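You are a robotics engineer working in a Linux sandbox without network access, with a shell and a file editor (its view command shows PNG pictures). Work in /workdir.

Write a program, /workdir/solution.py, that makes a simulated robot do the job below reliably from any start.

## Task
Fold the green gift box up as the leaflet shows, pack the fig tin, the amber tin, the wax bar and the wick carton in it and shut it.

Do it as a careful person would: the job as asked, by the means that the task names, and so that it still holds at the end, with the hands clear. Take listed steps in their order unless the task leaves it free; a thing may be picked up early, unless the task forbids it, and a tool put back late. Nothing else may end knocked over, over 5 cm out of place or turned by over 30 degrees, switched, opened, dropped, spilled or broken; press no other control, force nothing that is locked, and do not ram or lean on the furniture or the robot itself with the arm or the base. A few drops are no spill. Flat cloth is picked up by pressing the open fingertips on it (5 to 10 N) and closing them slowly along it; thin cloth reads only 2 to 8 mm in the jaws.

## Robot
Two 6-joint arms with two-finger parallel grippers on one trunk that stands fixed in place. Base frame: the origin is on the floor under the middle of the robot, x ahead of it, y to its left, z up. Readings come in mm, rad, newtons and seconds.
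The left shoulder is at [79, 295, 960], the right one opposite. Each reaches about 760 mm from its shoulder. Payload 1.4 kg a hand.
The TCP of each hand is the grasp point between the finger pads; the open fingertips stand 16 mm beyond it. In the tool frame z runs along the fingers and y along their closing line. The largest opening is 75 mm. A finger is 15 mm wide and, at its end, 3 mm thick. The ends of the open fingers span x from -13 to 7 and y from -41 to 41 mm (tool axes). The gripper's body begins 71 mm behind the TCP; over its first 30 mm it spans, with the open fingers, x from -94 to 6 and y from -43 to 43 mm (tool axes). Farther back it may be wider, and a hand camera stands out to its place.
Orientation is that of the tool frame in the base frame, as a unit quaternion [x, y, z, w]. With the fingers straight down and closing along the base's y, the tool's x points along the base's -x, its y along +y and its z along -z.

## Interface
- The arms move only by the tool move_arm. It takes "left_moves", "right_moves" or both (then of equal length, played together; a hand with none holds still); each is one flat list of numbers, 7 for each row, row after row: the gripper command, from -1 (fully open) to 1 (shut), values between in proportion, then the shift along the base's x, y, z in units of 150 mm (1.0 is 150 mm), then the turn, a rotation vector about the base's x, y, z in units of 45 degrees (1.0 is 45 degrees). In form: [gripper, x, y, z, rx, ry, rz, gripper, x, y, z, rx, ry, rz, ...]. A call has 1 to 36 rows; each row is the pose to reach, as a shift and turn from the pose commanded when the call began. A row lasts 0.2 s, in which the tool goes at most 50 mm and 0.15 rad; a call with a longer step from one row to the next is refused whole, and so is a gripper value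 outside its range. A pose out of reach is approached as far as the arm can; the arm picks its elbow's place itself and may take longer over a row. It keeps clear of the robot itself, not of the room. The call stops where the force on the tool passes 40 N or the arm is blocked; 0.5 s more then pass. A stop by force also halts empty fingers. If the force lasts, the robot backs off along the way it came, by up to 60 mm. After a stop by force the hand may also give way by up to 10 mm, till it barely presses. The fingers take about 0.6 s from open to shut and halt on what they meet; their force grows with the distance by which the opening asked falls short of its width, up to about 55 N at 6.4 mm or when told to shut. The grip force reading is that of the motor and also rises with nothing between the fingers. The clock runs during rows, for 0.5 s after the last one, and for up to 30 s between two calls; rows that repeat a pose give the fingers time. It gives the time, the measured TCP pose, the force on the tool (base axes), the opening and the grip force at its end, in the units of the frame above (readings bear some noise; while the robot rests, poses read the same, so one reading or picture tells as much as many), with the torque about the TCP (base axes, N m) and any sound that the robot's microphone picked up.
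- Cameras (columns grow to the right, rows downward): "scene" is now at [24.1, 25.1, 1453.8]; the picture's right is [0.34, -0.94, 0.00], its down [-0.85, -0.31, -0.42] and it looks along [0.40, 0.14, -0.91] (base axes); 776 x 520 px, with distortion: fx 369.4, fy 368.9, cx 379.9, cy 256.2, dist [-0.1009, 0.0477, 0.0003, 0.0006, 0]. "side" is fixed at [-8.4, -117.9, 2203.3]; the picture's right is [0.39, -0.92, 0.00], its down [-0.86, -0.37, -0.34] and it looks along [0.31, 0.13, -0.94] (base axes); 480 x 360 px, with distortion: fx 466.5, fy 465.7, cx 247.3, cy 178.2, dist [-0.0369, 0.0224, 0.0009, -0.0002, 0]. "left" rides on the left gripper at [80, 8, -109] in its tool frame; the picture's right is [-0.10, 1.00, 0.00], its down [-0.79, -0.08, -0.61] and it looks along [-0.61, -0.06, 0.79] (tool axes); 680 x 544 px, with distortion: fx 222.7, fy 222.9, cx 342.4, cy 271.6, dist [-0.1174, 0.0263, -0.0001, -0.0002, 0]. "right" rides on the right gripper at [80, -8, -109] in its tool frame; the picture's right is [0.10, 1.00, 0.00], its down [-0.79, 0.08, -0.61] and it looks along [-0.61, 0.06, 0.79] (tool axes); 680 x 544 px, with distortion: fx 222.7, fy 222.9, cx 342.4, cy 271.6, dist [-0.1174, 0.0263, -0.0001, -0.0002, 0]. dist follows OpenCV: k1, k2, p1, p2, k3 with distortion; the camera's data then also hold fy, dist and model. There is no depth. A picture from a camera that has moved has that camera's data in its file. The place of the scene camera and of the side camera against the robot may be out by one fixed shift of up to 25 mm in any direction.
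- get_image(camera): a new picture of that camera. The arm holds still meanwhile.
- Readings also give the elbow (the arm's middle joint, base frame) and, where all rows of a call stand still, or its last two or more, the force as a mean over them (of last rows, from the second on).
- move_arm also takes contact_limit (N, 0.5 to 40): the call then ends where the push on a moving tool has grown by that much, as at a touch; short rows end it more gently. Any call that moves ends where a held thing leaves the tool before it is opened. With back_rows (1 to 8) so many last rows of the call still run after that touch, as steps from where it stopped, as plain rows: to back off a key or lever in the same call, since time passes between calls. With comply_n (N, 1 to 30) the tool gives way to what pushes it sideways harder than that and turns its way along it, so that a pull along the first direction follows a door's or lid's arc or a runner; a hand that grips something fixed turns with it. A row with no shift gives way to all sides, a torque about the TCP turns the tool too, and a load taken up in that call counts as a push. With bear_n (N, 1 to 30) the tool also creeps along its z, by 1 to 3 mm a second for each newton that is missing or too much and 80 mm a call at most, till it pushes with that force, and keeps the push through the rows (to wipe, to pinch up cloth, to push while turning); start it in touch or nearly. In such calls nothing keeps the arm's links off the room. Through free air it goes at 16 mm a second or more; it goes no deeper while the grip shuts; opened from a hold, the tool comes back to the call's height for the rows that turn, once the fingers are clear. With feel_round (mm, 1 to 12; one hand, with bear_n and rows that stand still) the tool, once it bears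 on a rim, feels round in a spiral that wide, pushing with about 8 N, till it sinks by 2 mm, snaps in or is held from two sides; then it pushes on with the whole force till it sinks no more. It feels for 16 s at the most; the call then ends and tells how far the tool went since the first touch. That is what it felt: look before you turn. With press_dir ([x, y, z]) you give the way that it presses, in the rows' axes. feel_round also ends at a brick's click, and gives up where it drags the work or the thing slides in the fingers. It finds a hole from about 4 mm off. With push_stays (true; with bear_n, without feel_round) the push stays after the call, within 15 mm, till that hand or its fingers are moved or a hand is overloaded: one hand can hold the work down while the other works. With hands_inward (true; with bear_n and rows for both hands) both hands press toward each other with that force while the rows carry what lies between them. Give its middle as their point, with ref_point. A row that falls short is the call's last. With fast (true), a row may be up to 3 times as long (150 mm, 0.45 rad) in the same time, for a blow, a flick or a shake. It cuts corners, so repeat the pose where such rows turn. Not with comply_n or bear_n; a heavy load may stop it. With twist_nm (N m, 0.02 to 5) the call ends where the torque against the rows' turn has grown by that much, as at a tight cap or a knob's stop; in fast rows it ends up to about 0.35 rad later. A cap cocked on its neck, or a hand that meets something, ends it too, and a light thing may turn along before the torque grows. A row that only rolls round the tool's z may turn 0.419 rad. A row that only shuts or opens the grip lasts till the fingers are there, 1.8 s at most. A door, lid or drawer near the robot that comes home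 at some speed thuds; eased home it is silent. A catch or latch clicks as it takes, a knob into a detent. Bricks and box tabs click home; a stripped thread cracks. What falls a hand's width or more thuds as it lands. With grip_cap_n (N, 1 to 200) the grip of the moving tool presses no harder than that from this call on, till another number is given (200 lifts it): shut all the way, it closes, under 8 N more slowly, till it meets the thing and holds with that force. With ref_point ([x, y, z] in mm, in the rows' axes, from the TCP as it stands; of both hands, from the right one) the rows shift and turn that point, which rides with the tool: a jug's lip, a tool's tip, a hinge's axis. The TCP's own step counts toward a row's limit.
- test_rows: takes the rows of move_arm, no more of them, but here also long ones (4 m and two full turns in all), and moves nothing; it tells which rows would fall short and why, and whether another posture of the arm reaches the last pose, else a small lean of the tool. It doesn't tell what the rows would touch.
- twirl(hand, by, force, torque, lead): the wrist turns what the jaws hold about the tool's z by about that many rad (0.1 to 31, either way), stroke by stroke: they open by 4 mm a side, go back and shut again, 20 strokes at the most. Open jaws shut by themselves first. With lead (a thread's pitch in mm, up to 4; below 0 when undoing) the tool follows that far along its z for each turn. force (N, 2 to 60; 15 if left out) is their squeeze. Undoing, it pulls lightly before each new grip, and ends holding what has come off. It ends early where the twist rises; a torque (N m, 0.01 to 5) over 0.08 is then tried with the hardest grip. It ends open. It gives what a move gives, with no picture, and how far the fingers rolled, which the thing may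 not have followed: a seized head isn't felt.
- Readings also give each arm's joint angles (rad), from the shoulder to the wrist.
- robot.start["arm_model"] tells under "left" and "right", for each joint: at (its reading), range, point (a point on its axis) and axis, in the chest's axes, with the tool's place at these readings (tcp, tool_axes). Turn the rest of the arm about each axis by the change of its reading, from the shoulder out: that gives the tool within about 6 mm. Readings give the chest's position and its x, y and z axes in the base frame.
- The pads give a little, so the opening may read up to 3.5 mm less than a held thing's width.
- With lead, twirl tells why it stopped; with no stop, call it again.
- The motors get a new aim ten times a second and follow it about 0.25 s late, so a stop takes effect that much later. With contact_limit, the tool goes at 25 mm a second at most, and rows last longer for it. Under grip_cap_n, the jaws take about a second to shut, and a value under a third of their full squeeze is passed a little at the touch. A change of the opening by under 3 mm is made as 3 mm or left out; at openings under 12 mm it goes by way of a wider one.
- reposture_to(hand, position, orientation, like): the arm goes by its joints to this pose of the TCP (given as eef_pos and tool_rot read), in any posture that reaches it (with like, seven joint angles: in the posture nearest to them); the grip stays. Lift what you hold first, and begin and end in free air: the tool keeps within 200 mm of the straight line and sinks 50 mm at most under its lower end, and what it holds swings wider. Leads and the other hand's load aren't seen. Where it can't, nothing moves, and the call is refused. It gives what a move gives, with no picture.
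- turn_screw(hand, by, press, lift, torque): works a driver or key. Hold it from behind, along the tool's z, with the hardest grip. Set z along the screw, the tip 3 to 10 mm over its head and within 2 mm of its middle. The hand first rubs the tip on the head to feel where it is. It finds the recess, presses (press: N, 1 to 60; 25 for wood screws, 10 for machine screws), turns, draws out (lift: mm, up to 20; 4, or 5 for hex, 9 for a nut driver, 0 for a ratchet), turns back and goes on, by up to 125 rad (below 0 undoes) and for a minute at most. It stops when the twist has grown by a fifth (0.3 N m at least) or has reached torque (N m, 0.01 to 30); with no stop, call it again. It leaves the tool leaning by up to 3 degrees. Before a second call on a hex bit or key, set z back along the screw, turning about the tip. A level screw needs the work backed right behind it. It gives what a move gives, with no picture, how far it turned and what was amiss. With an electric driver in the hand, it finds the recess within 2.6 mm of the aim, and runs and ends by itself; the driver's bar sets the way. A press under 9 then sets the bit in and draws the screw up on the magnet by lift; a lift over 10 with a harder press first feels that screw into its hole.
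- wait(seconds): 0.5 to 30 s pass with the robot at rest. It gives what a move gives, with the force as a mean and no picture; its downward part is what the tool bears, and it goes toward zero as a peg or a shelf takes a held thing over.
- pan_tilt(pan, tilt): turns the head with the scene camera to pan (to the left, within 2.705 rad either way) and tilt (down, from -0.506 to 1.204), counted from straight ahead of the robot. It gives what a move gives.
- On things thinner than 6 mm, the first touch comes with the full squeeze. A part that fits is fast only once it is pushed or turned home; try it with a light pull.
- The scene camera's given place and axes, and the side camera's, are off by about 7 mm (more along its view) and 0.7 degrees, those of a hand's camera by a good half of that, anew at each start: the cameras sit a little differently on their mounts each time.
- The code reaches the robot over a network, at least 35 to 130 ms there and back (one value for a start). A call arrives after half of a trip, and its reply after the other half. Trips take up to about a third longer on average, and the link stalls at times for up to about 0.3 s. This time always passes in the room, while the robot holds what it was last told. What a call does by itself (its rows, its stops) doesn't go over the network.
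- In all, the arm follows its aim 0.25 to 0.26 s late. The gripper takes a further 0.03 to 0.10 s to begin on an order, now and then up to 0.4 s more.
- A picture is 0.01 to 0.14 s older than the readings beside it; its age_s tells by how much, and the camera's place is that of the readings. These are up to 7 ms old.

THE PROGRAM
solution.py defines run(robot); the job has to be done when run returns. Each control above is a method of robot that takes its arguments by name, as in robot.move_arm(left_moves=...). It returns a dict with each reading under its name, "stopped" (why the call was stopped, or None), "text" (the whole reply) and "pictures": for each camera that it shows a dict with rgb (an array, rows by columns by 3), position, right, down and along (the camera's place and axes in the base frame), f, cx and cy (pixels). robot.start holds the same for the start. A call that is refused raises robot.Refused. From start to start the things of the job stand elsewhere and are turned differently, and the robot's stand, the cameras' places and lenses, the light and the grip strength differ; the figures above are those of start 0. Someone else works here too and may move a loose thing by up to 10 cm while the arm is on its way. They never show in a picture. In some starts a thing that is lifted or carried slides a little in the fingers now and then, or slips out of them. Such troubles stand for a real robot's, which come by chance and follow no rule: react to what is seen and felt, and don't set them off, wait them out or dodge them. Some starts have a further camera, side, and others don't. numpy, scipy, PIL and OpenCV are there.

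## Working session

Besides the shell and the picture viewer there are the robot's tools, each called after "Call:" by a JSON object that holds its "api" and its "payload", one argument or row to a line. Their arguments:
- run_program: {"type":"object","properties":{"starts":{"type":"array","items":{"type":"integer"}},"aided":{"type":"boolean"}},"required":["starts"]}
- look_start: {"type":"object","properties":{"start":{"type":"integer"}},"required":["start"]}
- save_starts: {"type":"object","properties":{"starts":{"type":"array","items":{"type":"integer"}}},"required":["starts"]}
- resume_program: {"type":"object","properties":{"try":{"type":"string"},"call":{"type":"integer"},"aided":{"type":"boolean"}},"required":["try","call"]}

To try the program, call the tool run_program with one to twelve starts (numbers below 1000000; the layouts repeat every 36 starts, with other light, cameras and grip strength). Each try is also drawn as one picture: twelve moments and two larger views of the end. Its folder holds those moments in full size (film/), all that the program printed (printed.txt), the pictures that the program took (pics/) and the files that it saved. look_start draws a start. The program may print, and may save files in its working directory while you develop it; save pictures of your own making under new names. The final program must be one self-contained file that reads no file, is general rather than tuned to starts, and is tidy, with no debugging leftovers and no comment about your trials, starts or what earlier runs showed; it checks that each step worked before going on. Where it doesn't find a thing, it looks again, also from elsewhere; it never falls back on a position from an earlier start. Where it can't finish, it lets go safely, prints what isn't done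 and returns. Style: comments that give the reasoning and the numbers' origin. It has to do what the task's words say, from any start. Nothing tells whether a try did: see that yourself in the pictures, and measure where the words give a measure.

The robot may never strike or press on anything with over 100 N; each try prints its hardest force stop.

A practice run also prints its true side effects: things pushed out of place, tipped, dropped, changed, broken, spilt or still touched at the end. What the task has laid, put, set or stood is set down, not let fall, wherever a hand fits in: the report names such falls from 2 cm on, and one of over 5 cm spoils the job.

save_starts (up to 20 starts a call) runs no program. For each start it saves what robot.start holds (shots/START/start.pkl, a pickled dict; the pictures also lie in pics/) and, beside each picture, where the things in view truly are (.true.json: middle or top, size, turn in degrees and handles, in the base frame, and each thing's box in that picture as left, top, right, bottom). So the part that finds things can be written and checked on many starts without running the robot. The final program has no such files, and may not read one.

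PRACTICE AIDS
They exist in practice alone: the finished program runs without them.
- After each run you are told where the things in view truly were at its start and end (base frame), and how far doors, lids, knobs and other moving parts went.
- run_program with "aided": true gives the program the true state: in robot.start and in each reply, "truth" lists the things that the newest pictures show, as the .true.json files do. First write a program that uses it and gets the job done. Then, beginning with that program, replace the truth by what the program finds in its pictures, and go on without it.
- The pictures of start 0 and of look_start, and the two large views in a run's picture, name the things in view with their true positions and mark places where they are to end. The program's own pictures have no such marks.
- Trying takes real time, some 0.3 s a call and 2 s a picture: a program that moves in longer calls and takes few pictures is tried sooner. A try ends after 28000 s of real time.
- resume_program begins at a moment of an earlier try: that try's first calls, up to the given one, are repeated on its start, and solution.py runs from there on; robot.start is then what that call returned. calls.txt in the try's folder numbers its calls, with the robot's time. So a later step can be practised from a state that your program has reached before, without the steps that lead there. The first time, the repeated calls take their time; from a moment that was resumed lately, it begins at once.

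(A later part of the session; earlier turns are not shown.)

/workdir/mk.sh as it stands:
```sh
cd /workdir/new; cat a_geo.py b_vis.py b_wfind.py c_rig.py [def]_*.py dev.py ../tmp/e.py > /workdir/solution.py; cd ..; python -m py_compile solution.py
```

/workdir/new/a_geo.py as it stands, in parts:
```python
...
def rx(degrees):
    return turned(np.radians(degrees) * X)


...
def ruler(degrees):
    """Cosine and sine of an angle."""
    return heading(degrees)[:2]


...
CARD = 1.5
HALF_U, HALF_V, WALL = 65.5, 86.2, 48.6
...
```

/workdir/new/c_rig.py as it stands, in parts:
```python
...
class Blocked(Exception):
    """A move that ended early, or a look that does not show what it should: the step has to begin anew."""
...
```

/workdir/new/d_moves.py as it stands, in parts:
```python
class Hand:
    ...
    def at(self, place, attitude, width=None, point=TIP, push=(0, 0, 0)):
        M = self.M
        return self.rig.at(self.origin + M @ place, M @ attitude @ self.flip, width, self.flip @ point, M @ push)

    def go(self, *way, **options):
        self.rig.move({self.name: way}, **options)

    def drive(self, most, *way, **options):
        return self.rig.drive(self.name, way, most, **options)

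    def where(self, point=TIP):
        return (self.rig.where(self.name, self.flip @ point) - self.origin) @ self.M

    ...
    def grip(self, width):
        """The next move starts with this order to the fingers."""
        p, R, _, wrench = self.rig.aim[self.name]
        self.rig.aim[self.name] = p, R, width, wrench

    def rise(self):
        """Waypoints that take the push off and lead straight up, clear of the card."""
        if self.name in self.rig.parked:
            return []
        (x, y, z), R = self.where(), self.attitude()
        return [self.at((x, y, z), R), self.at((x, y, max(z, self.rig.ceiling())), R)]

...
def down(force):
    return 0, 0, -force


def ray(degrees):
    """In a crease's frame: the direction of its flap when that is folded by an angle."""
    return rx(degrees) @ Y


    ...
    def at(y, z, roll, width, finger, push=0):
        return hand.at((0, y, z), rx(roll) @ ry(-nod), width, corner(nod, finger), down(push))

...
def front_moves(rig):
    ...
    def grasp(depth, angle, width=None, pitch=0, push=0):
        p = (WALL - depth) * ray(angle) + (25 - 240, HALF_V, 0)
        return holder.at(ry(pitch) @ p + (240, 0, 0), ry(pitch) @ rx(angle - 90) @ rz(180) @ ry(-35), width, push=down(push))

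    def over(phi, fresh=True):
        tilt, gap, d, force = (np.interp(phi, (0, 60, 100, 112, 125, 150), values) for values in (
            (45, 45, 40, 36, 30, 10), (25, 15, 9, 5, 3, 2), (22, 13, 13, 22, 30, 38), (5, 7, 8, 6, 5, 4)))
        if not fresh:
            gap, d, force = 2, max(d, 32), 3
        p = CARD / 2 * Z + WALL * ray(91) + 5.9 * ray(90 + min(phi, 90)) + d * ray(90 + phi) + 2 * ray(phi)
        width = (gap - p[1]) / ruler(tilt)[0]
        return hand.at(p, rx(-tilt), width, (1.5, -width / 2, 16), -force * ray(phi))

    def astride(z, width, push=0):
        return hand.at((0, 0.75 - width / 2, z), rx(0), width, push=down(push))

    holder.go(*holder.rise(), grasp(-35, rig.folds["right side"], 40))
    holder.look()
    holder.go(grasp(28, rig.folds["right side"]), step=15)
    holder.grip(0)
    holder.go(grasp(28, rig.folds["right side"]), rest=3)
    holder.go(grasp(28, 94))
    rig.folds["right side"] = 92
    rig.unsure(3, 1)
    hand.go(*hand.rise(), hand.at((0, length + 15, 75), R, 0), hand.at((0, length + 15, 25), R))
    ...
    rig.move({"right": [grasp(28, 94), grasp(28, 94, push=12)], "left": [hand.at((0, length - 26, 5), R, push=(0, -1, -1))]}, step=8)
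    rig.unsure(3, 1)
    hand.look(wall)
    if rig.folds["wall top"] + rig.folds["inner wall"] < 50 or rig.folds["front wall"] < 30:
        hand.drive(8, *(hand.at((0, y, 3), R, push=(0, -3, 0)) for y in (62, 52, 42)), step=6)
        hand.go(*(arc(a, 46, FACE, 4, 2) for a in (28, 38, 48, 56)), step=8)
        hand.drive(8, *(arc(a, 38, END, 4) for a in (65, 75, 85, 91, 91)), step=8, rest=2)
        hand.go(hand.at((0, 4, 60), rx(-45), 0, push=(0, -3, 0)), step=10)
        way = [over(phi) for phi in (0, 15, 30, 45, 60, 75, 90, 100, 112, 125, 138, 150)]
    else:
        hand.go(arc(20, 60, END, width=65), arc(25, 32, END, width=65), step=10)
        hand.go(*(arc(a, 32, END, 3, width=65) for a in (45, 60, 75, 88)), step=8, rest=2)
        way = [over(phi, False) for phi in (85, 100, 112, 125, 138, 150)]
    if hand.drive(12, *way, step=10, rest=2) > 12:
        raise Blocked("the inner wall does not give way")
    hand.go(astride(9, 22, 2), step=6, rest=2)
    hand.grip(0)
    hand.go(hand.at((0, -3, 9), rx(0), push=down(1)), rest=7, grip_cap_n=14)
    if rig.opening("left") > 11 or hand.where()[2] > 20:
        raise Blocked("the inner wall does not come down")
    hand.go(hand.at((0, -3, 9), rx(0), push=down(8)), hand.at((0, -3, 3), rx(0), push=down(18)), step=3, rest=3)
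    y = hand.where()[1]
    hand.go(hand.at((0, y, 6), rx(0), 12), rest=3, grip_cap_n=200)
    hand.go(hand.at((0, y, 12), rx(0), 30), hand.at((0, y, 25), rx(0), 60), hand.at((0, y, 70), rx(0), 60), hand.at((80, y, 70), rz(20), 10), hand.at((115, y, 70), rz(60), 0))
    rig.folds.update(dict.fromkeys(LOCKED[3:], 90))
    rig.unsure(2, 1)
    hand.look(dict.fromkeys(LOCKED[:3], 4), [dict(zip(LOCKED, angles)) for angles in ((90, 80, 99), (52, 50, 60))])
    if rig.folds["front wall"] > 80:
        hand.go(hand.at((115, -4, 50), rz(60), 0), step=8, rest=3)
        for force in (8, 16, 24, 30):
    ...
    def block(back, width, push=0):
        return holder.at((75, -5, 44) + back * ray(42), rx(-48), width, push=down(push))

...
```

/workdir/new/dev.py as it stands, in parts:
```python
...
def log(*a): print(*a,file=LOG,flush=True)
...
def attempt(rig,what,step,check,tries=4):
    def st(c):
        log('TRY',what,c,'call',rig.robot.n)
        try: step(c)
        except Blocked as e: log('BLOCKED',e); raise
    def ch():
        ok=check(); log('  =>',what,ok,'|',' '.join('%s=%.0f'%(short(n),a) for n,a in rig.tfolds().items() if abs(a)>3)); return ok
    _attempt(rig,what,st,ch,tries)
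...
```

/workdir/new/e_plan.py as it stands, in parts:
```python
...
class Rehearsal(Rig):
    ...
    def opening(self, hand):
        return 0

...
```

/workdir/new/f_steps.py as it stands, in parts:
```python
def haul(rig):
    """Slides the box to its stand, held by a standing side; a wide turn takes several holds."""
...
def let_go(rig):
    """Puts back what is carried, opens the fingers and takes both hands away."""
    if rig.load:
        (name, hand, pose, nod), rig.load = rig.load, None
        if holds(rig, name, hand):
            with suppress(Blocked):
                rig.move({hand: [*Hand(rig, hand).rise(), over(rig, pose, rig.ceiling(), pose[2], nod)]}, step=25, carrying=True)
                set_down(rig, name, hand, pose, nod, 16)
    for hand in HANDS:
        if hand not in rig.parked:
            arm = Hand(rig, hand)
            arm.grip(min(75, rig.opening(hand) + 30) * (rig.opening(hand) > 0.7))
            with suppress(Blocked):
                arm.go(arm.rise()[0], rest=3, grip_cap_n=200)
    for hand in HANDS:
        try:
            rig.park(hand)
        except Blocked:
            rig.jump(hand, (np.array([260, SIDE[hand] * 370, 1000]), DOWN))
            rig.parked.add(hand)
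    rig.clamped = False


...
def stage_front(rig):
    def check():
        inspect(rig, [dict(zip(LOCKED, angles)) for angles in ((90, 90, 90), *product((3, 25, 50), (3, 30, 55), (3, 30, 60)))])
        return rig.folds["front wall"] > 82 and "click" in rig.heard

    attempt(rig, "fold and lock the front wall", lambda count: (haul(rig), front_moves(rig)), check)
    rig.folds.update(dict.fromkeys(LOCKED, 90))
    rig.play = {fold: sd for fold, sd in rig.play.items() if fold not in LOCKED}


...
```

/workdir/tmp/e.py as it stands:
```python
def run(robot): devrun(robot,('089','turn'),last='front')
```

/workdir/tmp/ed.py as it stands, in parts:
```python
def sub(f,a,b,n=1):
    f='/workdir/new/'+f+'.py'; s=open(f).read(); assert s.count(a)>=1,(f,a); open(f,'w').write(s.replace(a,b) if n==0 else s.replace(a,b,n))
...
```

```bash
cd /workdir; cat tmp/ed.py; python - <<'E'
import sys; sys.path.insert(0,'tmp'); from ed import *
f='new/d_moves.py'
sub(f,"(45, 45, 40, 36, 30, 10), (25, 15, 9, 5, 3, 2), (22, 13, 13, 22, 30, 38), (5, 7, 8, 6, 5, 4)))","(45, 45, 40, 36, 28, 6), (25, 15, 9, 5, 3, 2), (22, 11, 10, 16, 28, 40), (5, 8, 9, 7, 5, 4)))")
sub(f,"""        return hand.at((0, 0.75 - width / 2, z), rx(0), width, push=down(push))""","""        return hand.at((0, 4.3 - width / 2, z), rx(5), width, push=down(push))""")
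sub(f,"(0, 15, 30, 45, 60, 75, 90, 100, 112, 125, 138, 150)]\n    else","(0, 15, 30, 45, 60, 75, 90, 100, 100, 112, 125, 138, 150)]\n    else")
sub(f,"if hand.drive(12, *way","if hand.drive(14, *way")
block(f,"    hand.go(astride(9, 22, 2)","    y = hand.where()[1]","""    hand.go(astride(7, 27, 3), step=6, rest=2)
    hand.go(astride(7, 19, 3), step=6, rest=2, grip_cap_n=25)
    hand.go(astride(7, 14, 3), step=6, rest=2)
    hand.go(astride(7, 9.5, 3), step=6, rest=3)
    if rig.opening("left") > 13 or hand.where()[2] > 20:
        raise Blocked("the inner wall does not come down")
    hand.go(astride(1, 9.5, 10), step=3, rest=3)
""")
E
sed -n '/hand.go(astride(7, 27/,/hand.park/p' new/d_moves.py; sh mk.sh
```

```text
def sub(f,a,b,n=1):
    f='/workdir/new/'+f+'.py'; s=open(f).read(); assert s.count(a)>=1,(f,a); open(f,'w').write(s.replace(a,b) if n==0 else s.replace(a,b,n))
def block(f,a,b,new):
    f='/workdir/new/'+f+'.py'; s=open(f).read(); i=s.index(a); j=s.index(b,i+1) if b else len(s); open(f,'w').write(s[:i]+new+s[j:])Traceback (most recent call last):
  File "<stdin>", line 3, in <module>
  File "/workdir/tmp/ed.py", line 2, in sub
    f='/workdir/new/'+f+'.py'; s=open(f).read(); assert s.count(a)>=1,(f,a); open(f,'w').write(s.replace(a,b) if n==0 else s.replace(a,b,n))
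                                 ~~~~^^^
FileNotFoundError: [Errno 2] No such file or directory: '/workdir/new/new/d_moves.py.py'
```

```bash
cd /workdir; python - <<'E'
import sys; sys.path.insert(0,'tmp'); from ed import *
f='d_moves'
sub(f,"(45, 45, 40, 36, 30, 10), (25, 15, 9, 5, 3, 2), (22, 13, 13, 22, 30, 38), (5, 7, 8, 6, 5, 4)))","(45, 45, 40, 36, 28, 6), (25, 15, 9, 5, 3, 2), (22, 11, 10, 16, 28, 40), (5, 8, 9, 7, 5, 4)))")
sub(f,"""        return hand.at((0, 0.75 - width / 2, z), rx(0), width, push=down(push))""","""        return hand.at((0, 4.3 - width / 2, z), rx(5), width, push=down(push))""")
sub(f,"(0, 15, 30, 45, 60, 75, 90, 100, 112, 125, 138, 150)]\n    else","(0, 15, 30, 45, 60, 75, 90, 100, 100, 112, 125, 138, 150)]\n    else")
sub(f,"if hand.drive(12, *way","if hand.drive(14, *way")
block(f,"    hand.go(astride(9, 22, 2)","    y = hand.where()[1]","""    hand.go(astride(7, 27, 3), step=6, rest=2)
    hand.go(astride(7, 19, 3), step=6, rest=2, grip_cap_n=25)
    hand.go(astride(7, 14, 3), step=6, rest=2)
    hand.go(astride(7, 9.5, 3), step=6, rest=3)
    if rig.opening("left") > 13 or hand.where()[2] > 20:
        raise Blocked("the inner wall does not come down")
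    hand.go(astride(1, 9.5, 10), step=3, rest=3)
""")
sub('f_steps','attempt(rig, "fold and lock the front wall", lambda count: (haul(rig), front_moves(rig)), check)','attempt(rig, "fold and lock the front wall", lambda count: (haul(rig), front_moves(rig)), check, 2)')
E
sed -n '/hand.go(astride(7, 27/,/hand.park/p' new/d_moves.py; sh mk.sh
```

```text
    hand.go(astride(7, 27, 3), step=6, rest=2)
    hand.go(astride(7, 19, 3), step=6, rest=2, grip_cap_n=25)
    hand.go(astride(7, 14, 3), step=6, rest=2)
    hand.go(astride(7, 9.5, 3), step=6, rest=3)
    if rig.opening("left") > 13 or hand.where()[2] > 20:
        raise Blocked("the inner wall does not come down")
    hand.go(astride(1, 9.5, 10), step=3, rest=3)
    y = hand.where()[1]
    hand.go(hand.at((0, y, 6), rx(0), 12), rest=3, grip_cap_n=200)
    hand.go(hand.at((0, y, 12), rx(0), 30), hand.at((0, y, 25), rx(0), 60), hand.at((0, y, 70), rx(0), 60), hand.at((80, y, 70), rz(20), 10), hand.at((115, y, 70), rz(60), 0))
    rig.folds.update(dict.fromkeys(LOCKED[3:], 90))
    rig.unsure(2, 1)
    hand.look(dict.fromkeys(LOCKED[:3], 4), [dict(zip(LOCKED, angles)) for angles in ((90, 80, 99), (52, 50, 60))])
    if rig.folds["front wall"] > 80:
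        hand.go(hand.at((115, -4, 50), rz(60), 0), step=8, rest=3)
        for force in (8, 16, 24, 30):
            hand.go(hand.at((115, -4, 50), rz(60), 0, push=down(force)), rest=3)
        hand.go(hand.at((115, -4, 50), rz(60)), hand.at((115, -4, 90), rz(60)))
    hand.park()
```

Call:
{"api": "resume_program", "payload": {
  "try": "089_start13",
  "call": 153,
  "aided": true
}}

```text
start 13: the program ran to its end; ended at 435 s after 78 calls; force stops 0; side effects: none; picture: runs/091_start13/film.png
truly, at the start (base frame, mm): green gift box middle [398.0, -27.0, 741.0], turned -88.0 degrees; fig tin middle [269.0, -210.0, 749.0], turned -6.0 degrees; green gift box inside top [400.0, -27.0, 742.0], turned -88.0 degrees; amber tin middle [400.0, -235.0, 749.0], turned 120.0 degrees; wax bar middle [327.0, 194.0, 749.0], turned -88.0 degrees; wick carton middle [246.0, 240.0, 749.0], turned -96.0 degrees; green gift box right side middle [403.0, -138.0, 741.0], turned to -0.0 degrees (shut 90.0, open 0.0); green gift box right front ear middle [311.0, -141.0, 741.0], turned to -0.0 degrees (shut 90.0, open 0.0); green gift box left side middle [394.0, 83.0, 741.0], turned to -0.0 degrees (shut 90.0, open 0.0); green gift box left front ear middle [302.0, 80.0, 741.0], turned to -0.0 degrees (shut 90.0, open 0.0); green gift box right back ear middle [492.0, -134.0, 741.0], turned to 0.0 degrees (shut 90.0, open 0.0); green gift box front wall middle [308.0, -31.0, 741.0], turned to -0.0 degrees (shut 90.0, open 0.0); green gift box left back ear middle [483.0, 87.0, 741.0], turned to 0.0 degrees (shut 90.0, open 0.0); green gift box wall top middle [281.0, -32.0, 741.0], turned to -0.0 degrees (shut 90.0, open 0.0); green gift box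 inner wall middle [254.0, -33.0, 741.0], turned to -0.0 degrees (shut 90.0, open 0.0); green gift box back wall middle [488.0, -24.0, 741.0], turned to -0.0 degrees (shut 90.0, open 0.0)
truly, at the end (base frame, mm): green gift box middle [403.0, 20.0, 741.0], turned -179.0 degrees; fig tin middle [253.0, -260.0, 749.0], turned -161.0 degrees; green gift box inside top [403.0, 19.0, 743.0], turned -179.0 degrees; amber tin middle [332.0, -322.0, 749.0], turned 15.0 degrees; wax bar middle [319.0, 341.0, 749.0], turned 45.0 degrees; wick carton middle [246.0, 240.0, 749.0], turned -96.0 degrees; green gift box lid flap middle [406.0, -236.0, 741.0], turned to -0.0 degrees (shut 90.0, open 0.0); green gift box wall top middle [402.0, 117.0, 782.0], turned to 16.3 degrees (shut 90.0, open 0.0); green gift box inner wall middle [402.0, 101.0, 801.0], turned to 68.3 degrees (shut 90.0, open 0.0); green gift box lid middle [405.0, -155.0, 741.0], turned to -0.0 degrees (shut 90.0, open 0.0); green gift box right lid wing middle [305.0, -159.0, 741.0], turned to 0.5 degrees (shut 90.0, open 0.0); green gift box front wall middle [402.0, 101.0, 760.0], turned to 51.8 degrees (shut 90.0, open 0.0); green gift box right front ear middle [344.0, 82.0, 767.0], turned to 89.6 degrees (shut 90.0, open 0.0); green gift box left front ear middle [460.0, 83.0, 766.0], turned to 91.6 degrees (shut 90.0, open 0.0); green gift box left lid wing middle [505.0, -157.0, 742.0], turned to 1.0 degrees (shut 90.0, open 0.0); green gift box back wall middle [404.0, -70.0, 741.0], turned to 0.0 degrees (shut 90.0, open 0.0)
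truly, parts that move: green gift box right side turns from 90 (shut) to 0 (open) degrees: -0 at the start, -0 to 91.8 on the way, 86.6 at the end; green gift box right front ear turns from 90 (shut) to 0 (open) degrees: -0 at the start, -0 to 92 on the way, 89.6 at the end; green gift box left side turns from 90 (shut) to 0 (open) degrees: -0 at the start, -0 to 88.6 on the way, 88.6 at the end; green gift box left front ear turns from 90 (shut) to 0 (open) degrees: -0 at the start, -0 to 145.1 on the way, 91.6 at the end; green gift box right back ear turns from 90 (shut) to 0 (open) degrees: 0 at the start, 0 to 92.8 on the way, 86.4 at the end; green gift box front wall turns from 90 (shut) to 0 (open) degrees: -0 at the start, -0 to 90.6 on the way, 51.8 at the end; green gift box left back ear turns from 90 (shut) to 0 (open) degrees: 0 at the start, 0 to 91.7 on the way, 91.6 at the end; green gift box wall top turns from 90 (shut) to 0 (open) degrees: -0 at the start, -2.7 to 91.9 on the way, 16.3 at the end
fold and lock the front wall: the inner wall does not come down
```

```bash
cd /workdir; cat > F <<'E'
#!/bin/sh
# F run [from] [to] : the first try at the front wall
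awk '/TRY fold and lock the front wall 0/,/TRY fold and lock the front wall 1/' $(ls -d runs/${1}* | tail -1)/log.txt | sed 's/ w0.0 g[34].//; s/^ \. //' | cut -c1-${4:-110} | grep -v " r \[" | sed -n "${2:-24},${3:-55}p"
E
chmod +x F; ./F 091 24 50
```

```text
181  l [-64 -60 42] is [-61 -61 46] F [-3 -3 6] w40.7 g1  iw=10 wt=48
182  l [-62 -60 39] is [-59 -61 43] F [-2 -1 6] w36.9 g2  wt=61
183  l [-62 -60 39] is [-59 -62 40] F [-1 -2 7] w34.4 g2  wt=72
184  l [-62 -60 39] is [-58 -62 40] F [-1 -1 7] w34.4 g2  iw=12
185  l [-57 -60 35] is [-59 -61 38] F [-3 0 6] w34.2 g1  iw=22 wt=75
186  l [-52 -60 26] is [-52 -61 29] F [-2 -3 6] w37.4 g1  iw=41
187  l [-51 -60 20] is [-55 -61 19] F [-1 -3 4] w34.6 g1  iw=55 wt=85
188  l [-52 -60 14] is [-55 -61 13] F [-1 -3 4] w30.8 g1  iw=61 wt=88
189  l [-56 -60 7] is [-57 -61 6] F [-3 -2 3] w25.1 g4  iw=71 wt=92
    STOP 190 row 3 (left hand): the held thing left the tool; the comman
191  l [-60 -60 7] is [-63 -60 5] F [2 2 1] w18.6 g0  fw=89 iw=98 lfe=90 rfe=90 wt=73 BOX[399 16 741 -89 0]
192  l [-63 -60 7] is [-66 -60 5] F [1 1 0] w12.3 g2  iw=107 wt=71
193  l [-65 -60 7] is [-68 -61 4] F [2 3 0] w9.9 g7  iw=109
    STOP 194 row 5 (left hand): the held thing left the tool; the comman
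195  l [-65 -60 1] is [-68 -60 1] F [-2 -1 13] w9.7 g5  
196  l [-68 -60 6] is [-65 -59 3] F [3 3 -1] w13.7 g1  iw=104
197  l [-68 55 70] is [-68 54 67] F [-1 -2 1]  fw=52 iw=63 lfe=88 wt=50 BOX[400 18 741 -89 0]
   look 198 l  142/182 [6 -7 -1] box [385 19] -89 off [-15 1 -1] 0.1 fw=52(52) iw=63(63) wt=53(50) 
199  l [-206 -23 119] is [-206 -21 116] F [1 3 -0]  
   look 203 s  424/484  box [386 20] -89 off [-14 2 -1] -0.0 fw=50(52) iw=34(63) wt=59(50) OFF
  => fold and lock the front wall False | rs=87 rfe=90 ls=89 lfe=88 rbe=93 fw=52 lbe=92 wt=50 iw=63
TRY fold and lock the front wall 1 call 203
```

```bash
cd /workdir; python - <<'E'
import sys; sys.path.insert(0,'tmp'); from ed import *
f='d_moves'
block(f,"    def over(phi, fresh=True):","    def astride","""    def over(phi, d, tilt, force=0):
        p = CARD / 2 * Z + WALL * ray(91) + 5.9 * ray(90 + min(0.8 * phi, 110)) + d * ray(90 + phi) + 2 * ray(phi)
        width = (np.interp(phi, (0, 60, 100, 125), (25, 15, 7, 1)) - p[1]) / ruler(tilt)[0]
        return hand.at(p, rx(-tilt), width, (1.5, -width / 2, 16), -force * ray(phi))

""")
block(f,"        way = [over(phi) for phi","    else:","""        hand.drive(14, *(over(phi, max(9, 22 - phi / 5), 45, 5 + phi / 25) for phi in (0, 15, 30, 45, 60, 75, 90, 100)), step=10, rest=2)
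        hand.drive(16, *(over(phi, 9, 40, 9) for phi in (110, 120, 130, 140)), step=10, rest=2)
""")
block(f,"        way = [over(phi, False)","    if rig.opening","""    hand.go(over(125, 16, 36, 2), over(125, 28, 28, 2), over(138, 38, 18, 2), over(150, 40, 6, 2), step=10, rest=2)
    hand.go(astride(10, 24, 3), step=6, rest=2)
    hand.go(astride(10, 18, 3), step=6, rest=2, grip_cap_n=35)
    hand.go(astride(10, 13, 3), step=6, rest=2)
    hand.go(astride(10, 9, 3), step=6, rest=3)
""")
sub(f,"hand.go(astride(1, 9.5, 10)","hand.go(astride(2, 9, 10)")
sub(f,"rx(5), width","rx(4), width")
sub(f,"(0, 4.3 - width / 2, z)","(0, 3.5 - width / 2, z)")
sub('f_steps','front_moves(rig)), check, 2)','front_moves(rig)), check, 1)')
E
sh mk.sh
```

```text
(no output)
```

Call:
{"api": "resume_program", "payload": {
  "try": "089_start13",
  "call": 153,
  "aided": true
}}

```text
start 13: the program ran to its end; ended at 400 s after 57 calls; force stops 0; side effects: none; picture: runs/092_start13/film.png
truly, at the start (base frame, mm): green gift box middle [398.0, -27.0, 741.0], turned -88.0 degrees; fig tin middle [269.0, -210.0, 749.0], turned -6.0 degrees; green gift box inside top [400.0, -27.0, 742.0], turned -88.0 degrees; amber tin middle [400.0, -235.0, 749.0], turned 120.0 degrees; wax bar middle [327.0, 194.0, 749.0], turned -88.0 degrees; wick carton middle [246.0, 240.0, 749.0], turned -96.0 degrees; green gift box right side middle [403.0, -138.0, 741.0], turned to -0.0 degrees (shut 90.0, open 0.0); green gift box right front ear middle [311.0, -141.0, 741.0], turned to -0.0 degrees (shut 90.0, open 0.0); green gift box left side middle [394.0, 83.0, 741.0], turned to -0.0 degrees (shut 90.0, open 0.0); green gift box left front ear middle [302.0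, 80.0, 741.0], turned to -0.0 degrees (shut 90.0, open 0.0); green gift box right back ear middle [492.0, -134.0, 741.0], turned to 0.0 degrees (shut 90.0, open 0.0); green gift box front wall middle [308.0, -31.0, 741.0], turned to -0.0 degrees (shut 90.0, open 0.0); green gift box left back ear middle [483.0, 87.0, 741.0], turned to 0.0 degrees (shut 90.0, open 0.0); green gift box wall top middle [281.0, -32.0, 741.0], turned to -0.0 degrees (shut 90.0, open 0.0); green gift box inner wall middle [254.0, -33.0, 741.0], turned to -0.0 degrees (shut 90.0, open 0.0); green gift box back wall middle [488.0, -24.0, 741.0], turned to -0.0 degrees (shut 90.0, open 0.0)
truly, at the end (base frame, mm): green gift box middle [398.0, 16.0, 741.0], turned -179.0 degrees; fig tin middle [253.0, -260.0, 749.0], turned -161.0 degrees; green gift box inside top [398.0, 14.0, 743.0], turned -179.0 degrees; amber tin middle [332.0, -322.0, 749.0], turned 15.0 degrees; wax bar middle [319.0, 341.0, 749.0], turned 45.0 degrees; wick carton middle [246.0, 240.0, 749.0], turned -96.0 degrees; green gift box lid flap middle [402.0, -241.0, 741.0], turned to -0.0 degrees (shut 90.0, open 0.0); green gift box lid middle [401.0, -160.0, 741.0], turned to -0.1 degrees (shut 90.0, open 0.0); green gift box right lid wing middle [300.0, -164.0, 741.0], turned to 0.5 degrees (shut 90.0, open 0.0); green gift box wall top middle [397.0, 79.0, 790.0], turned to 89.3 degrees (shut 90.0, open 0.0); green gift box front wall middle [397.0, 82.0, 766.0], turned to 89.4 degrees (shut 90.0, open 0.0); green gift box inner wall middle [397.0, 76.0, 766.0], turned to 89.8 degrees (shut 90.0, open 0.0); green gift box left lid wing middle [501.0, -161.0, 742.0], turned to 1.0 degrees (shut 90.0, open 0.0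); green gift box back wall middle [400.0, -74.0, 741.0], turned to 0.0 degrees (shut 90.0, open 0.0); green gift box right back ear middle [340.0, -47.0, 765.0], turned to 92.7 degrees (shut 90.0, open 0.0); green gift box left back ear middle [459.0, -45.0, 766.0], turned to 91.6 degrees (shut 90.0, open 0.0)
truly, parts that move: green gift box right side turns from 90 (shut) to 0 (open) degrees: -0 at the start, -0 to 91.8 on the way, 91.6 at the end; green gift box right front ear turns from 90 (shut) to 0 (open) degrees: -0 at the start, -0 to 92 on the way, 89.6 at the end; green gift box left side turns from 90 (shut) to 0 (open) degrees: -0 at the start, -0 to 89.2 on the way, 89.2 at the end; green gift box left front ear turns from 90 (shut) to 0 (open) degrees: -0 at the start, -0 to 91.3 on the way, 89.6 at the end; green gift box right back ear turns from 90 (shut) to 0 (open) degrees: 0 at the start, 0 to 92.8 on the way, 92.7 at the end; green gift box front wall turns from 90 (shut) to 0 (open) degrees: -0 at the start, -0 to 90.6 on the way, 89.4 at the end; green gift box left back ear turns from 90 (shut) to 0 (open) degrees: 0 at the start, 0 to 91.7 on the way, 91.6 at the end; green gift box wall top turns from 90 (shut) to 0 (open) degrees: -0 at the start, -0 to 93.5 on the way, 89.3 at the end
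```

```bash
cd /workdir; ./F 092 22 56
```

```text
179  l [-68 -60 50] is [-67 -60 53] F [-2 0 4] w42.4 g1  fw=90 wt=30
180  l [-67 -60 46] is [-64 -60 50] F [-3 1 5] w39.5 g1  iw=9 wt=37
181  l [-64 -60 43] is [-62 -60 48] F [-3 -0 6] w36.9 g1  iw=10 wt=42
182  l [-62 -60 41] is [-59 -60 45] F [-2 1 8] w34.0 g2  wt=53
183  l [-61 -60 39] is [-60 -61 41] F [0 0 7] w31.5 g2  fw=88 iw=12 wt=69
184  l [-60 -60 40] is [-60 -60 41] F [-0 -0 5] w26.4 g2  fw=86 wt=82
185  l [-59 -60 39] is [-61 -60 40] F [0 -2 8] w23.8 g8  iw=15
    STOP 186 row 2 (left hand): the held thing left the tool; the comman
187  l [-59 -60 37] is [-64 -59 39] F [1 -2 12] w19.8 g6  iw=12 wt=92
188  l [-59 -60 36] is [-63 -58 39] F [0 -3 10] w19.6 g5  
189  l [-52 -60 12] is [-53 -59 13] F [-2 -2 4] w29.1 g1  fw=88 iw=58 lfe=90 rfe=90
190  l [-57 -60 10] is [-58 -60 8] F [-3 -3 4] w23.6 g1  iw=68 wt=94
191  l [-60 -60 10] is [-60 -58 9] F [2 2 2] w19.2 g9  fw=90 iw=84 wt=82
192  l [-62 -60 10] is [-62 -58 9] F [3 3 2] w13.5 g8  iw=101 rfe=91 wt=72
    STOP 193 row 2 (left hand): the held thing left the tool; the comman
194  l [-64 -60 10] is [-65 -58 9] F [2 2 1] w8.4 g5  iw=109 wt=71 BOX[398 14 741 -89 0]
195  l [-64 -60 2] is [-65 -59 1] F [0 -0 12] w8.6 g6  iw=107 wt=73
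196  l [-65 -60 6] is [-65 -59 3] F [3 3 -2] w11.6 g0  iw=105
197  l [-65 55 70] is [-67 54 69] F [-3 -5 0]  wt=74
   look 198 l  134/147 [3 -7 -1] box [385 17] -89 off [-13 2 -1] -0.1 iw=99(104) wt=82(74) fw=91(90) OFF
199  l [-61 55 50] is [-63 55 51] F [1 0 2]  
200  l [-61 55 50] is [-63 54 48] F [0 1 8]  iw=99 wt=80
    SOUND 201 heard: click, click
201  l [-61 55 50] is [-63 53 46] F [-1 -2 15] ['heard: click, click'] iw=94 wt=85
202  l [-61 55 50] is [-63 51 42] F [-0 1 22]  iw=90 wt=89
203  l [-61 55 50] is [-62 49 41] F [0 2 28]  
204  l [-61 55 90] is [-61 55 90] F [0 -1 -0]  
205  l [-208 -23 116] is [-209 -25 115] F [1 3 -0]  
   look 209 s  387/415  box [384 17] -89 off [-14 1 -1] 0.1 iw=90(90) wt=91(89) fw=88(89) 
  => fold and lock the front wall True | rs=92 rfe=90 ls=89 lfe=90 rbe=93 fw=89 lbe=92 wt=89 iw=90
SAVED front at call 209
END OK
FINAL rs=92 rfe=90 ls=89 lfe=90 rbe=93 fw=89 lbe=92 wt=89 iw=90 bw=0 rw=0 lw=1 l=-0 f=-0 [273 -150 8] [337 -72
```

```bash
cd /workdir; python - <<'E'
import sys; sys.path.insert(0,'tmp'); from ed import *
f='d_moves'
sub(f,"(0, 60, 100, 125), (25, 15, 7, 1))","(0, 60, 100), (25, 12, 0))")
sub(f,"(1.5, -width / 2, 16), -force * ray(phi))","(1.5, -width / 2, 16), -force * ray(min(phi, 72)))")
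sub(f,"max(9, 22 - phi / 5), 45, 5 + phi / 25) for phi in (0, 15, 30, 45, 60, 75, 90, 100))","max(10, 22 - phi / 5), 45, 5 + phi / 25) for phi in (0, 15, 30, 45, 60, 75, 90))")
sub(f,"hand.drive(16, *(over(phi, 9, 40, 9) for phi in (110, 120, 130, 140))","hand.drive(18, *(over(phi, 10, 40, 10) for phi in (100, 110, 120, 130, 140))")
E
sh mk.sh
```

```text
(no output)
```

Call:
{"api": "resume_program", "payload": {
  "try": "089_start13",
  "call": 153,
  "aided": true
}}

```text
start 13: the program ran to its end; ended at 392 s after 51 calls; force stops 0; side effects: none; picture: runs/093_start13/film.png
truly, at the start (base frame, mm): green gift box middle [398.0, -27.0, 741.0], turned -88.0 degrees; fig tin middle [269.0, -210.0, 749.0], turned -6.0 degrees; green gift box inside top [400.0, -27.0, 742.0], turned -88.0 degrees; amber tin middle [400.0, -235.0, 749.0], turned 120.0 degrees; wax bar middle [327.0, 194.0, 749.0], turned -88.0 degrees; wick carton middle [246.0, 240.0, 749.0], turned -96.0 degrees; green gift box right side middle [403.0, -138.0, 741.0], turned to -0.0 degrees (shut 90.0, open 0.0); green gift box right front ear middle [311.0, -141.0, 741.0], turned to -0.0 degrees (shut 90.0, open 0.0); green gift box left side middle [394.0, 83.0, 741.0], turned to -0.0 degrees (shut 90.0, open 0.0); green gift box left front ear middle [302.0, 80.0, 741.0], turned to -0.0 degrees (shut 90.0, open 0.0); green gift box right back ear middle [492.0, -134.0, 741.0], turned to 0.0 degrees (shut 90.0, open 0.0); green gift box front wall middle [308.0, -31.0, 741.0], turned to -0.0 degrees (shut 90.0, open 0.0); green gift box left back ear middle [483.0, 87.0, 741.0], turned to 0.0 degrees (shut 90.0, open 0.0); green gift box wall top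 middle [281.0, -32.0, 741.0], turned to -0.0 degrees (shut 90.0, open 0.0); green gift box inner wall middle [254.0, -33.0, 741.0], turned to -0.0 degrees (shut 90.0, open 0.0); green gift box back wall middle [488.0, -24.0, 741.0], turned to -0.0 degrees (shut 90.0, open 0.0)
truly, at the end (base frame, mm): green gift box middle [398.0, 16.0, 741.0], turned -179.0 degrees; fig tin middle [253.0, -260.0, 749.0], turned -161.0 degrees; green gift box inside top [398.0, 15.0, 743.0], turned -179.0 degrees; amber tin middle [332.0, -322.0, 749.0], turned 15.0 degrees; wax bar middle [319.0, 341.0, 749.0], turned 45.0 degrees; wick carton middle [246.0, 240.0, 749.0], turned -96.0 degrees; green gift box lid flap middle [402.0, -240.0, 741.0], turned to 0.0 degrees (shut 90.0, open 0.0); green gift box lid middle [401.0, -159.0, 741.0], turned to 0.0 degrees (shut 90.0, open 0.0); green gift box wall top middle [397.0, 111.0, 782.0], turned to 53.7 degrees (shut 90.0, open 0.0); green gift box right lid wing middle [300.0, -164.0, 741.0], turned to 0.5 degrees (shut 90.0, open 0.0); green gift box inner wall middle [397.0, 87.0, 790.0], turned to 61.9 degrees (shut 90.0, open 0.0); green gift box front wall middle [397.0, 97.0, 761.0], turned to 52.1 degrees (shut 90.0, open 0.0); green gift box right front ear middle [339.0, 78.0, 767.0], turned to 89.9 degrees (shut 90.0, open 0.0); green gift box left lid wing middle [501.0, -161.0, 742.0], turned to 0.9 degrees (shut 90.0, open 0.0); green gift box left front ear middle [455.0, 81.0, 766.0], turned to 88.4 degrees (shut 90.0, open 0.0); green gift box back wall middle [399.0, -74.0, 741.0], turned to -0.0 degrees (shut 90.0, open 0.0)
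truly, parts that move: green gift box right side turns from 90 (shut) to 0 (open) degrees: -0 at the start, -0 to 91.8 on the way, 86.7 at the end; green gift box right front ear turns from 90 (shut) to 0 (open) degrees: -0 at the start, -0 to 92.2 on the way, 89.9 at the end; green gift box left side turns from 90 (shut) to 0 (open) degrees: -0 at the start, -0 to 88.6 on the way, 88.6 at the end; green gift box left front ear turns from 90 (shut) to 0 (open) degrees: -0 at the start, -0 to 91.8 on the way, 88.4 at the end; green gift box right back ear turns from 90 (shut) to 0 (open) degrees: 0 at the start, 0 to 92.8 on the way, 92.7 at the end; green gift box front wall turns from 90 (shut) to 0 (open) degrees: -0 at the start, -0 to 90.6 on the way, 52.1 at the end; green gift box left back ear turns from 90 (shut) to 0 (open) degrees: 0 at the start, 0 to 91.7 on the way, 91.6 at the end; green gift box wall top turns from 90 (shut) to 0 (open) degrees: -0 at the start, -0 to 100.2 on the way, 53.7 at the end
```

```bash
cd /workdir; ./F 093 22 48
```

```text
179  l [-67 -60 51] is [-65 -61 54] F [-2 0 4] w38.4 g0  iw=6 wt=30
180  l [-65 -60 48] is [-63 -62 51] F [-3 -1 5] w35.5 g2  iw=8 wt=37
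181  l [-62 -60 46] is [-61 -61 49] F [-3 0 7] w31.7 g1  iw=10 wt=44
182  l [-59 -60 43] is [-57 -62 45] F [-3 1 7] w27.9 g1  wt=60
183  l [-57 -60 44] is [-58 -61 45] F [-5 0 6] w21.9 g1  iw=13 wt=68
184  l [-57 -60 41] is [-57 -62 43] F [-6 -1 12] w22.0 g2  wt=70
185  l [-57 -60 39] is [-57 -62 41] F [-7 0 14] w21.7 g3  iw=21 wt=72
    STOP 186 row 3 (left hand): the held thing left the tool; the comman
187  l [-58 -60 37] is [-58 -62 31] F [-5 0 11] w20.9 g5  iw=40 wt=98
188  l [-58 -60 35] is [-58 -61 32] F [-2 -3 6] w20.1 g12  wt=100
189  l [-51 -60 12] is [-53 -61 13] F [-4 -3 4] w26.8 g2  iw=51 lfe=90
190  l [-57 -60 10] is [-56 -61 11] F [-4 -3 5] w23.8 g5  iw=58
191  l [-60 -60 10] is [-58 -61 11] F [3 3 4] w19.6 g15  iw=79 wt=85
    STOP 192 row 3 (left hand): the held thing left the tool; the comman
193  l [-63 -60 10] is [-64 -58 9] F [2 2 -0] w12.5 g0  iw=104 rfe=90 wt=72 BOX[398 15 741 -89 0]
194  l [-64 -60 10] is [-65 -59 8] F [-0 1 2] w7.6 g52  iw=110 wt=70
195  l [-64 -60 2] is [-64 -58 7] F [-3 -2 14] w7.4 g51  
196  l [-64 -60 6] is [-63 -59 3] F [3 2 0] w12.3 g1  iw=104
197  l [-64 55 70] is [-67 52 68] F [-0 -0 0] ['the right forearm leant on something, up to 4 N'] fw=52 iw=62 
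   look 198 l  147/193 [4 -6 -1] box [384 18] -89 off [-14 2 -1] 0.0 fw=53(52) wt=54(54) iw=64(62) 
199  l [-207 -22 117] is [-209 -23 115] F [0 4 -0]  
   look 203 s  392/410  box [383 18] -89 off [-15 2 -1] 0.0 fw=51(52) wt=56(54) iw=61(62) 
  => fold and lock the front wall False | rs=87 rfe=90 ls=89 lfe=88 rbe=93 fw=52 lbe=92 wt=54 iw=62
END Unfinished could not fold and lock the front wall

FINAL rs=87 rfe=90 ls=89 lfe=88 rbe=93 fw=52 lbe=92 wt=54 iw=62 bw=-0 rw=0 lw=1 l=0 f=0 [273 -150 8] [337 -72 
```

```bash
cd /workdir; python - <<'E'
import sys; sys.path.insert(0,'tmp'); from ed import *
f='d_moves'
block(f,"    def astride","    holder.go(*holder.rise(), grasp(-35","""    def astride(tilt, gap, width=None, push=3):
        return hand.at((0, CARD / 2, WALL + 1), rx(tilt), width, (1.5, gap / 2, 16 - 38), down(push))

""")
block(f,"    hand.go(astride(10, 24, 3)","    hand.go(hand.at((0, y, 12)","""    hand.go(astride(6, 28, 28), step=6, rest=2)
    hand.grip(0)
    hand.go(astride(9, 13.5), step=4, rest=7, grip_cap_n=20)
    if rig.opening("left") > 17 or hand.where()[2] > 20:
        raise Blocked("the inner wall does not come down")
    hand.go(astride(9, 13.5, push=10), rest=2)
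    for tilt, gap in ((13, 16), (17, 19), (21, 22)):
        hand.go(astride(tilt, gap, push=10), turn=0.04, rest=2)
    hand.go(astride(21, 30, 30), rest=3, grip_cap_n=200)
    y = -3
""")
sub(f,"hand.go(hand.at((0, y, 12), rx(0), 30), ","hand.go(")
sub(f,"hand.drive(18, *(over(phi, 10, 40, 10) for phi in (100, 110, 120, 130, 140))","hand.drive(14, *(over(phi, 10, 40, 8) for phi in (100, 110, 120))")
sub(f,"(0, 60, 100), (25, 12, 0))","(0, 60, 100, 125), (25, 14, 6, 1))")
sub(f,"ray(min(phi, 72))","ray(min(phi, 90))")
E
sh mk.sh
```

```text
(no output)
```

Call:
{"api": "resume_program", "payload": {
  "try": "089_start13",
  "call": 153,
  "aided": true
}}

```text
start 13: the program ran to its end; ended at 391 s after 45 calls; force stops 1, the hardest at 40 N; side effects: gift front is still touched; gift inner is still touched; picture: runs/094_start13/film.png
truly, at the start (base frame, mm): green gift box middle [398.0, -27.0, 741.0], turned -88.0 degrees; fig tin middle [269.0, -210.0, 749.0], turned -6.0 degrees; green gift box inside top [400.0, -27.0, 742.0], turned -88.0 degrees; amber tin middle [400.0, -235.0, 749.0], turned 120.0 degrees; wax bar middle [327.0, 194.0, 749.0], turned -88.0 degrees; wick carton middle [246.0, 240.0, 749.0], turned -96.0 degrees; green gift box right side middle [403.0, -138.0, 741.0], turned to -0.0 degrees (shut 90.0, open 0.0); green gift box right front ear middle [311.0, -141.0, 741.0], turned to -0.0 degrees (shut 90.0, open 0.0); green gift box left side middle [394.0, 83.0, 741.0], turned to -0.0 degrees (shut 90.0, open 0.0); green gift box left front ear middle [302.0, 80.0, 741.0], turned to -0.0 degrees (shut 90.0, open 0.0); green gift box right back ear middle [492.0, -134.0, 741.0], turned to 0.0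 degrees (shut 90.0, open 0.0); green gift box front wall middle [308.0, -31.0, 741.0], turned to -0.0 degrees (shut 90.0, open 0.0); green gift box left back ear middle [483.0, 87.0, 741.0], turned to 0.0 degrees (shut 90.0, open 0.0); green gift box wall top middle [281.0, -32.0, 741.0], turned to -0.0 degrees (shut 90.0, open 0.0); green gift box inner wall middle [254.0, -33.0, 741.0], turned to -0.0 degrees (shut 90.0, open 0.0); green gift box back wall middle [488.0, -24.0, 741.0], turned to -0.0 degrees (shut 90.0, open 0.0)
truly, at the end (base frame, mm): green gift box middle [345.0, 334.0, 917.0], turned 180.0 degrees; fig tin middle [253.0, -260.0, 749.0], turned -161.0 degrees; green gift box inside top [345.0, 332.0, 917.0], turned 180.0 degrees; amber tin middle [332.0, -322.0, 749.0], turned 15.0 degrees; wax bar middle [319.0, 341.0, 749.0], turned 45.0 degrees; wick carton middle [246.0, 240.0, 749.0], turned -96.0 degrees; green gift box right front ear middle [284.0, 366.0, 978.0], turned to 84.5 degrees (shut 90.0, open 0.0); green gift box inner wall middle [342.0, 368.0, 1011.0], turned to 70.6 degrees (shut 90.0, open 0.0); green gift box wall top middle [342.0, 393.0, 1010.0], turned to 37.2 degrees (shut 90.0, open 0.0); green gift box front wall middle [343.0, 389.0, 984.0], turned to 34.3 degrees (shut 90.0, open 0.0); green gift box right side middle [256.0, 318.0, 932.0], turned to 86.2 degrees (shut 90.0, open 0.0); green gift box left front ear middle [401.0, 364.0, 980.0], turned to 88.7 degrees (shut 90.0, open 0.0); green gift box right back ear middle [275.0, 256.0, 878.0], turned to 40.5 degrees (shut 90.0, open 0.0); green gift box left side middle [431.0, 317.0, 938.0], turned to 88.1 degrees (shut 90.0, open 0.0); green gift box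 back wall middle [347.0, 267.0, 857.0], turned to 0.9 degrees (shut 90.0, open 0.0); green gift box left back ear middle [406.0, 270.0, 896.0], turned to 90.1 degrees (shut 90.0, open 0.0)
truly, parts that move: green gift box right side turns from 90 (shut) to 0 (open) degrees: -0 at the start, -0 to 91.8 on the way, 86.2 at the end; green gift box right front ear turns from 90 (shut) to 0 (open) degrees: -0 at the start, -0 to 92.3 on the way, 84.5 at the end; green gift box left side turns from 90 (shut) to 0 (open) degrees: -0 at the start, -0 to 88.1 on the way, 88.1 at the end; green gift box left front ear turns from 90 (shut) to 0 (open) degrees: -0 at the start, -0 to 91.8 on the way, 88.7 at the end; green gift box right back ear turns from 90 (shut) to 0 (open) degrees: 0 at the start, 0 to 92.8 on the way, 40.5 at the end; green gift box front wall turns from 90 (shut) to 0 (open) degrees: -0 at the start, -0 to 90.6 on the way, 34.3 at the end; green gift box left back ear turns from 90 (shut) to 0 (open) degrees: 0 at the start, 0 to 91.7 on the way, 90.1 at the end; green gift box wall top turns from 90 (shut) to 0 (open) degrees: -0 at the start, -0 to 95.9 on the way, 37.2 at the end
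fold and lock the front wall: the inner wall does not come down
```

```bash
cd /workdir; ./F 094 25 50
```

```text
182  l [-61 -60 41] is [-59 -62 43] F [-1 0 8] w35.0 g2  wt=57
183  l [-60 -60 41] is [-58 -61 43] F [-1 1 4] w29.6 g2  iw=12 wt=69
184  l [-59 -60 39] is [-57 -60 41] F [-1 -1 9] w27.0 g3  wt=74
185  l [-58 -60 38] is [-58 -61 40] F [-3 -1 11] w23.2 g7  iw=24
186  l [-52 -60 12] is [-52 -60 13] F [-2 -2 4] w29.3 g1  iw=55 wt=94
187  l [-56 -60 10] is [-57 -60 9] F [-3 -3 4] w27.7 g2  iw=62 wt=96
188  l [-66 -60 11] is [-60 -60 10] F [-3 -1 3] w19.8 g14  iw=88 wt=79
BLOCKED the inner wall does not come down
189  l [-60 -60 10] is [-55 -63 10] F [-1 -1 1] w49.8 g0  iw=65 wt=76
    STOP 191 row 5 (right hand): the force on the tool passed its limit 
191  l [-210 -19 116] is [-74 -61 49] F [-5 -1 3] w50.0 g1 ['stops so far: 1, the hardest at 40 N', 'stopped i
   look 194 s RAISED 0/400  box [380 15] -89 off [35 -319 -178] 0.7 tilt 42 rbe=93(40) iw=7(71) fw=14(34) rs=9
   look 197 s RAISED 117/344  box [388 388] -99 off [43 54 -178] -9.0 tilt 42 rbe=93(40) iw=7(71) fw=14(34) rs
END Unfinished the box is not in any state that is known

FINAL rs=86 rfe=84 ls=88 lfe=89 rbe=40 fw=34 lbe=90 wt=37 iw=71 bw=1 rw=1 lw=0 l=8 f=1 [594 -92 -168] [656 -13
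```

```bash
cd /workdir; python - <<'E'
import sys; sys.path.insert(0,'tmp'); from ed import *
f='d_moves'
block(f,"    hand.grip(0)\n    hand.go(astride(9, 13.5), step=4","    if rig.opening","""    for gap, width in ((20, 19), (15, 14), (13, 9.5)):
        hand.go(astride(9, gap, width), step=4, rest=3)
""")
block(f,"    for tilt, gap in ((13, 16)","    hand.go(astride(21, 30","""    for tilt, gap in ((15, 16.6), (21, 21.3)):
        hand.go(astride(tilt, gap, gap - 3.5, push=10), turn=0.04, rest=2)
""")
sub('f_steps',"arm.grip(min(75, rig.opening(hand) + 30) * (rig.opening(hand) > 0.7))","arm.grip(75 if rig.opening(hand) > 4 else 30 * (rig.opening(hand) > 0.7))")
E
sh mk.sh
```

```text
(no output)
```

Call:
{"api": "resume_program", "payload": {
  "try": "089_start13",
  "call": 153,
  "aided": true
}}

```text
start 13: the program ran to its end; ended at 392 s after 49 calls; force stops 0; side effects: none; picture: runs/095_start13/film.png
truly, at the start (base frame, mm): green gift box middle [398.0, -27.0, 741.0], turned -88.0 degrees; fig tin middle [269.0, -210.0, 749.0], turned -6.0 degrees; green gift box inside top [400.0, -27.0, 742.0], turned -88.0 degrees; amber tin middle [400.0, -235.0, 749.0], turned 120.0 degrees; wax bar middle [327.0, 194.0, 749.0], turned -88.0 degrees; wick carton middle [246.0, 240.0, 749.0], turned -96.0 degrees; green gift box right side middle [403.0, -138.0, 741.0], turned to -0.0 degrees (shut 90.0, open 0.0); green gift box right front ear middle [311.0, -141.0, 741.0], turned to -0.0 degrees (shut 90.0, open 0.0); green gift box left side middle [394.0, 83.0, 741.0], turned to -0.0 degrees (shut 90.0, open 0.0); green gift box left front ear middle [302.0, 80.0, 741.0], turned to -0.0 degrees (shut 90.0, open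 0.0); green gift box right back ear middle [492.0, -134.0, 741.0], turned to 0.0 degrees (shut 90.0, open 0.0); green gift box front wall middle [308.0, -31.0, 741.0], turned to -0.0 degrees (shut 90.0, open 0.0); green gift box left back ear middle [483.0, 87.0, 741.0], turned to 0.0 degrees (shut 90.0, open 0.0); green gift box wall top middle [281.0, -32.0, 741.0], turned to -0.0 degrees (shut 90.0, open 0.0); green gift box inner wall middle [254.0, -33.0, 741.0], turned to -0.0 degrees (shut 90.0, open 0.0); green gift box back wall middle [488.0, -24.0, 741.0], turned to -0.0 degrees (shut 90.0, open 0.0)
truly, at the end (base frame, mm): green gift box middle [352.0, -27.0, 741.0], turned -163.0 degrees; fig tin middle [253.0, -260.0, 749.0], turned -161.0 degrees; green gift box inside top [352.0, -28.0, 742.0], turned -163.0 degrees; amber tin middle [332.0, -322.0, 749.0], turned 15.0 degrees; wax bar middle [319.0, 341.0, 749.0], turned 45.0 degrees; wick carton middle [246.0, 240.0, 749.0], turned -96.0 degrees; green gift box right lid wing middle [309.0, -227.0, 741.0], turned to 0.5 degrees (shut 90.0, open 0.0); green gift box lid flap middle [429.0, -271.0, 741.0], turned to 0.0 degrees (shut 90.0, open 0.0); slat twenty-nine of the second blind middle [112.0, 655.0, 989.0], turned to 0.0 degrees (shut -45.0, open 35.0); slat twenty-eight of the second blind middle [112.0, 655.0, 1035.0], turned to 0.0 degrees (shut -45.0, open 35.0); slat thirty of the second blind middle [112.0, 655.0, 944.0], turned to 0.0 degrees (shut -45.0, open 35.0); slat twenty-seven of the second blind middle [112.0, 655.0, 1080.0], turned to 0.0 degrees (shut -45.0, open 35.0); green gift box lid middle [404.0, -194.0, 741.0], turned to -0.0 degrees (shut 90.0, open 0.0); slat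 thirty-one of the second blind middle [112.0, 655.0, 899.0], turned to 0.0 degrees (shut -45.0, open 35.0); slat twenty-six of the second blind middle [112.0, 655.0, 1125.0], turned to 0.0 degrees (shut -45.0, open 35.0); green gift box right back ear middle [315.0, -112.0, 765.0], turned to 73.1 degrees (shut 90.0, open 0.0)
truly, parts that move: green gift box right side turns from 90 (shut) to 0 (open) degrees: -0 at the start, -0 to 91.8 on the way, 91.2 at the end; green gift box right front ear turns from 90 (shut) to 0 (open) degrees: -0 at the start, -0 to 92.2 on the way, 89.6 at the end; green gift box left side turns from 90 (shut) to 0 (open) degrees: -0 at the start, -0 to 88.6 on the way, 88.6 at the end; green gift box left front ear turns from 90 (shut) to 0 (open) degrees: -0 at the start, -0 to 92 on the way, 89.6 at the end; green gift box right back ear turns from 90 (shut) to 0 (open) degrees: 0 at the start, 0 to 92.8 on the way, 73.1 at the end; green gift box front wall turns from 90 (shut) to 0 (open) degrees: -0 at the start, -0 to 90.6 on the way, 89.7 at the end; green gift box left back ear turns from 90 (shut) to 0 (open) degrees: 0 at the start, 0 to 91.7 on the way, 91.5 at the end; green gift box wall top turns from 90 (shut) to 0 (open) degrees: -0 at the start, -0 to 91.2 on the way, 73.8 at the end
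fold and lock the front wall: the left arm falls short
```

```bash
cd /workdir; ./F 095 27 52
```

```text
184  l [-59 -60 39] is [-57 -61 41] F [-2 -0 9] w26.8 g2  wt=74
185  l [-58 -60 38] is [-57 -61 40] F [-3 -1 11] w25.1 g8  iw=17
186  l [-52 -60 12] is [-52 -60 16] F [-3 -3 5] w29.3 g0  iw=55 wt=91
187  l [-56 -60 10] is [-55 -60 9] F [-2 -1 3] w28.1 g1  iw=74 wt=83
188  l [-62 -60 11] is [-62 -61 9] F [-3 -2 3] w17.7 g2  iw=100 wt=73
    STOP 189 row 3 (left hand): the held thing left the tool; the comman
190  l [-65 -60 11] is [-67 -59 9] F [1 1 1] w12.7 g2  iw=107 rfe=90
191  l [-66 -60 11] is [-67 -59 9] F [1 2 1] w10.8 g18  lfe=90
192  l [-66 -60 11] is [-65 -60 7] F [-1 -1 10] w10.8 g12  
193  l [-68 -60 11] is [-66 -60 4] F [-5 0 7] w12.5 g57 ['left SHORT: row 3 (row 3: the arm would meet the oth
BLOCKED the left arm falls short
194  l [-66 -60 4] is [-91 -59 12] F [-4 3 10] w74.5 g0  
196  l [-210 -20 116] is [-216 -28 100] F [-1 -2 -0] w75.0 g0  iw=105 BOX[397 15 741 -90 0]
   look 198 s RAISED 134/301  box [380 15] -90 off [28 42 -2] -16.5 iw=8(105) wt=7(74) rbe=93(73) fw=13(90) OF
   look 201 s  360/401  box [338 -27] -72 off [-14 -0 -2] 0.8 iw=31(105) wt=23(74) rbe=93(73) fw=84(90) OFF
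  => fold and lock the front wall False | rs=91 rfe=90 ls=89 lfe=90 rbe=73 fw=90 lbe=92 wt=74 iw=105
END Unfinished could not fold and lock the front wall

FINAL rs=91 rfe=90 ls=89 lfe=90 rbe=73 fw=90 lbe=92 wt=74 iw=105 bw=0 rw=0 lw=1 l=-0 f=0 [194 -163 8] [276 -10
```

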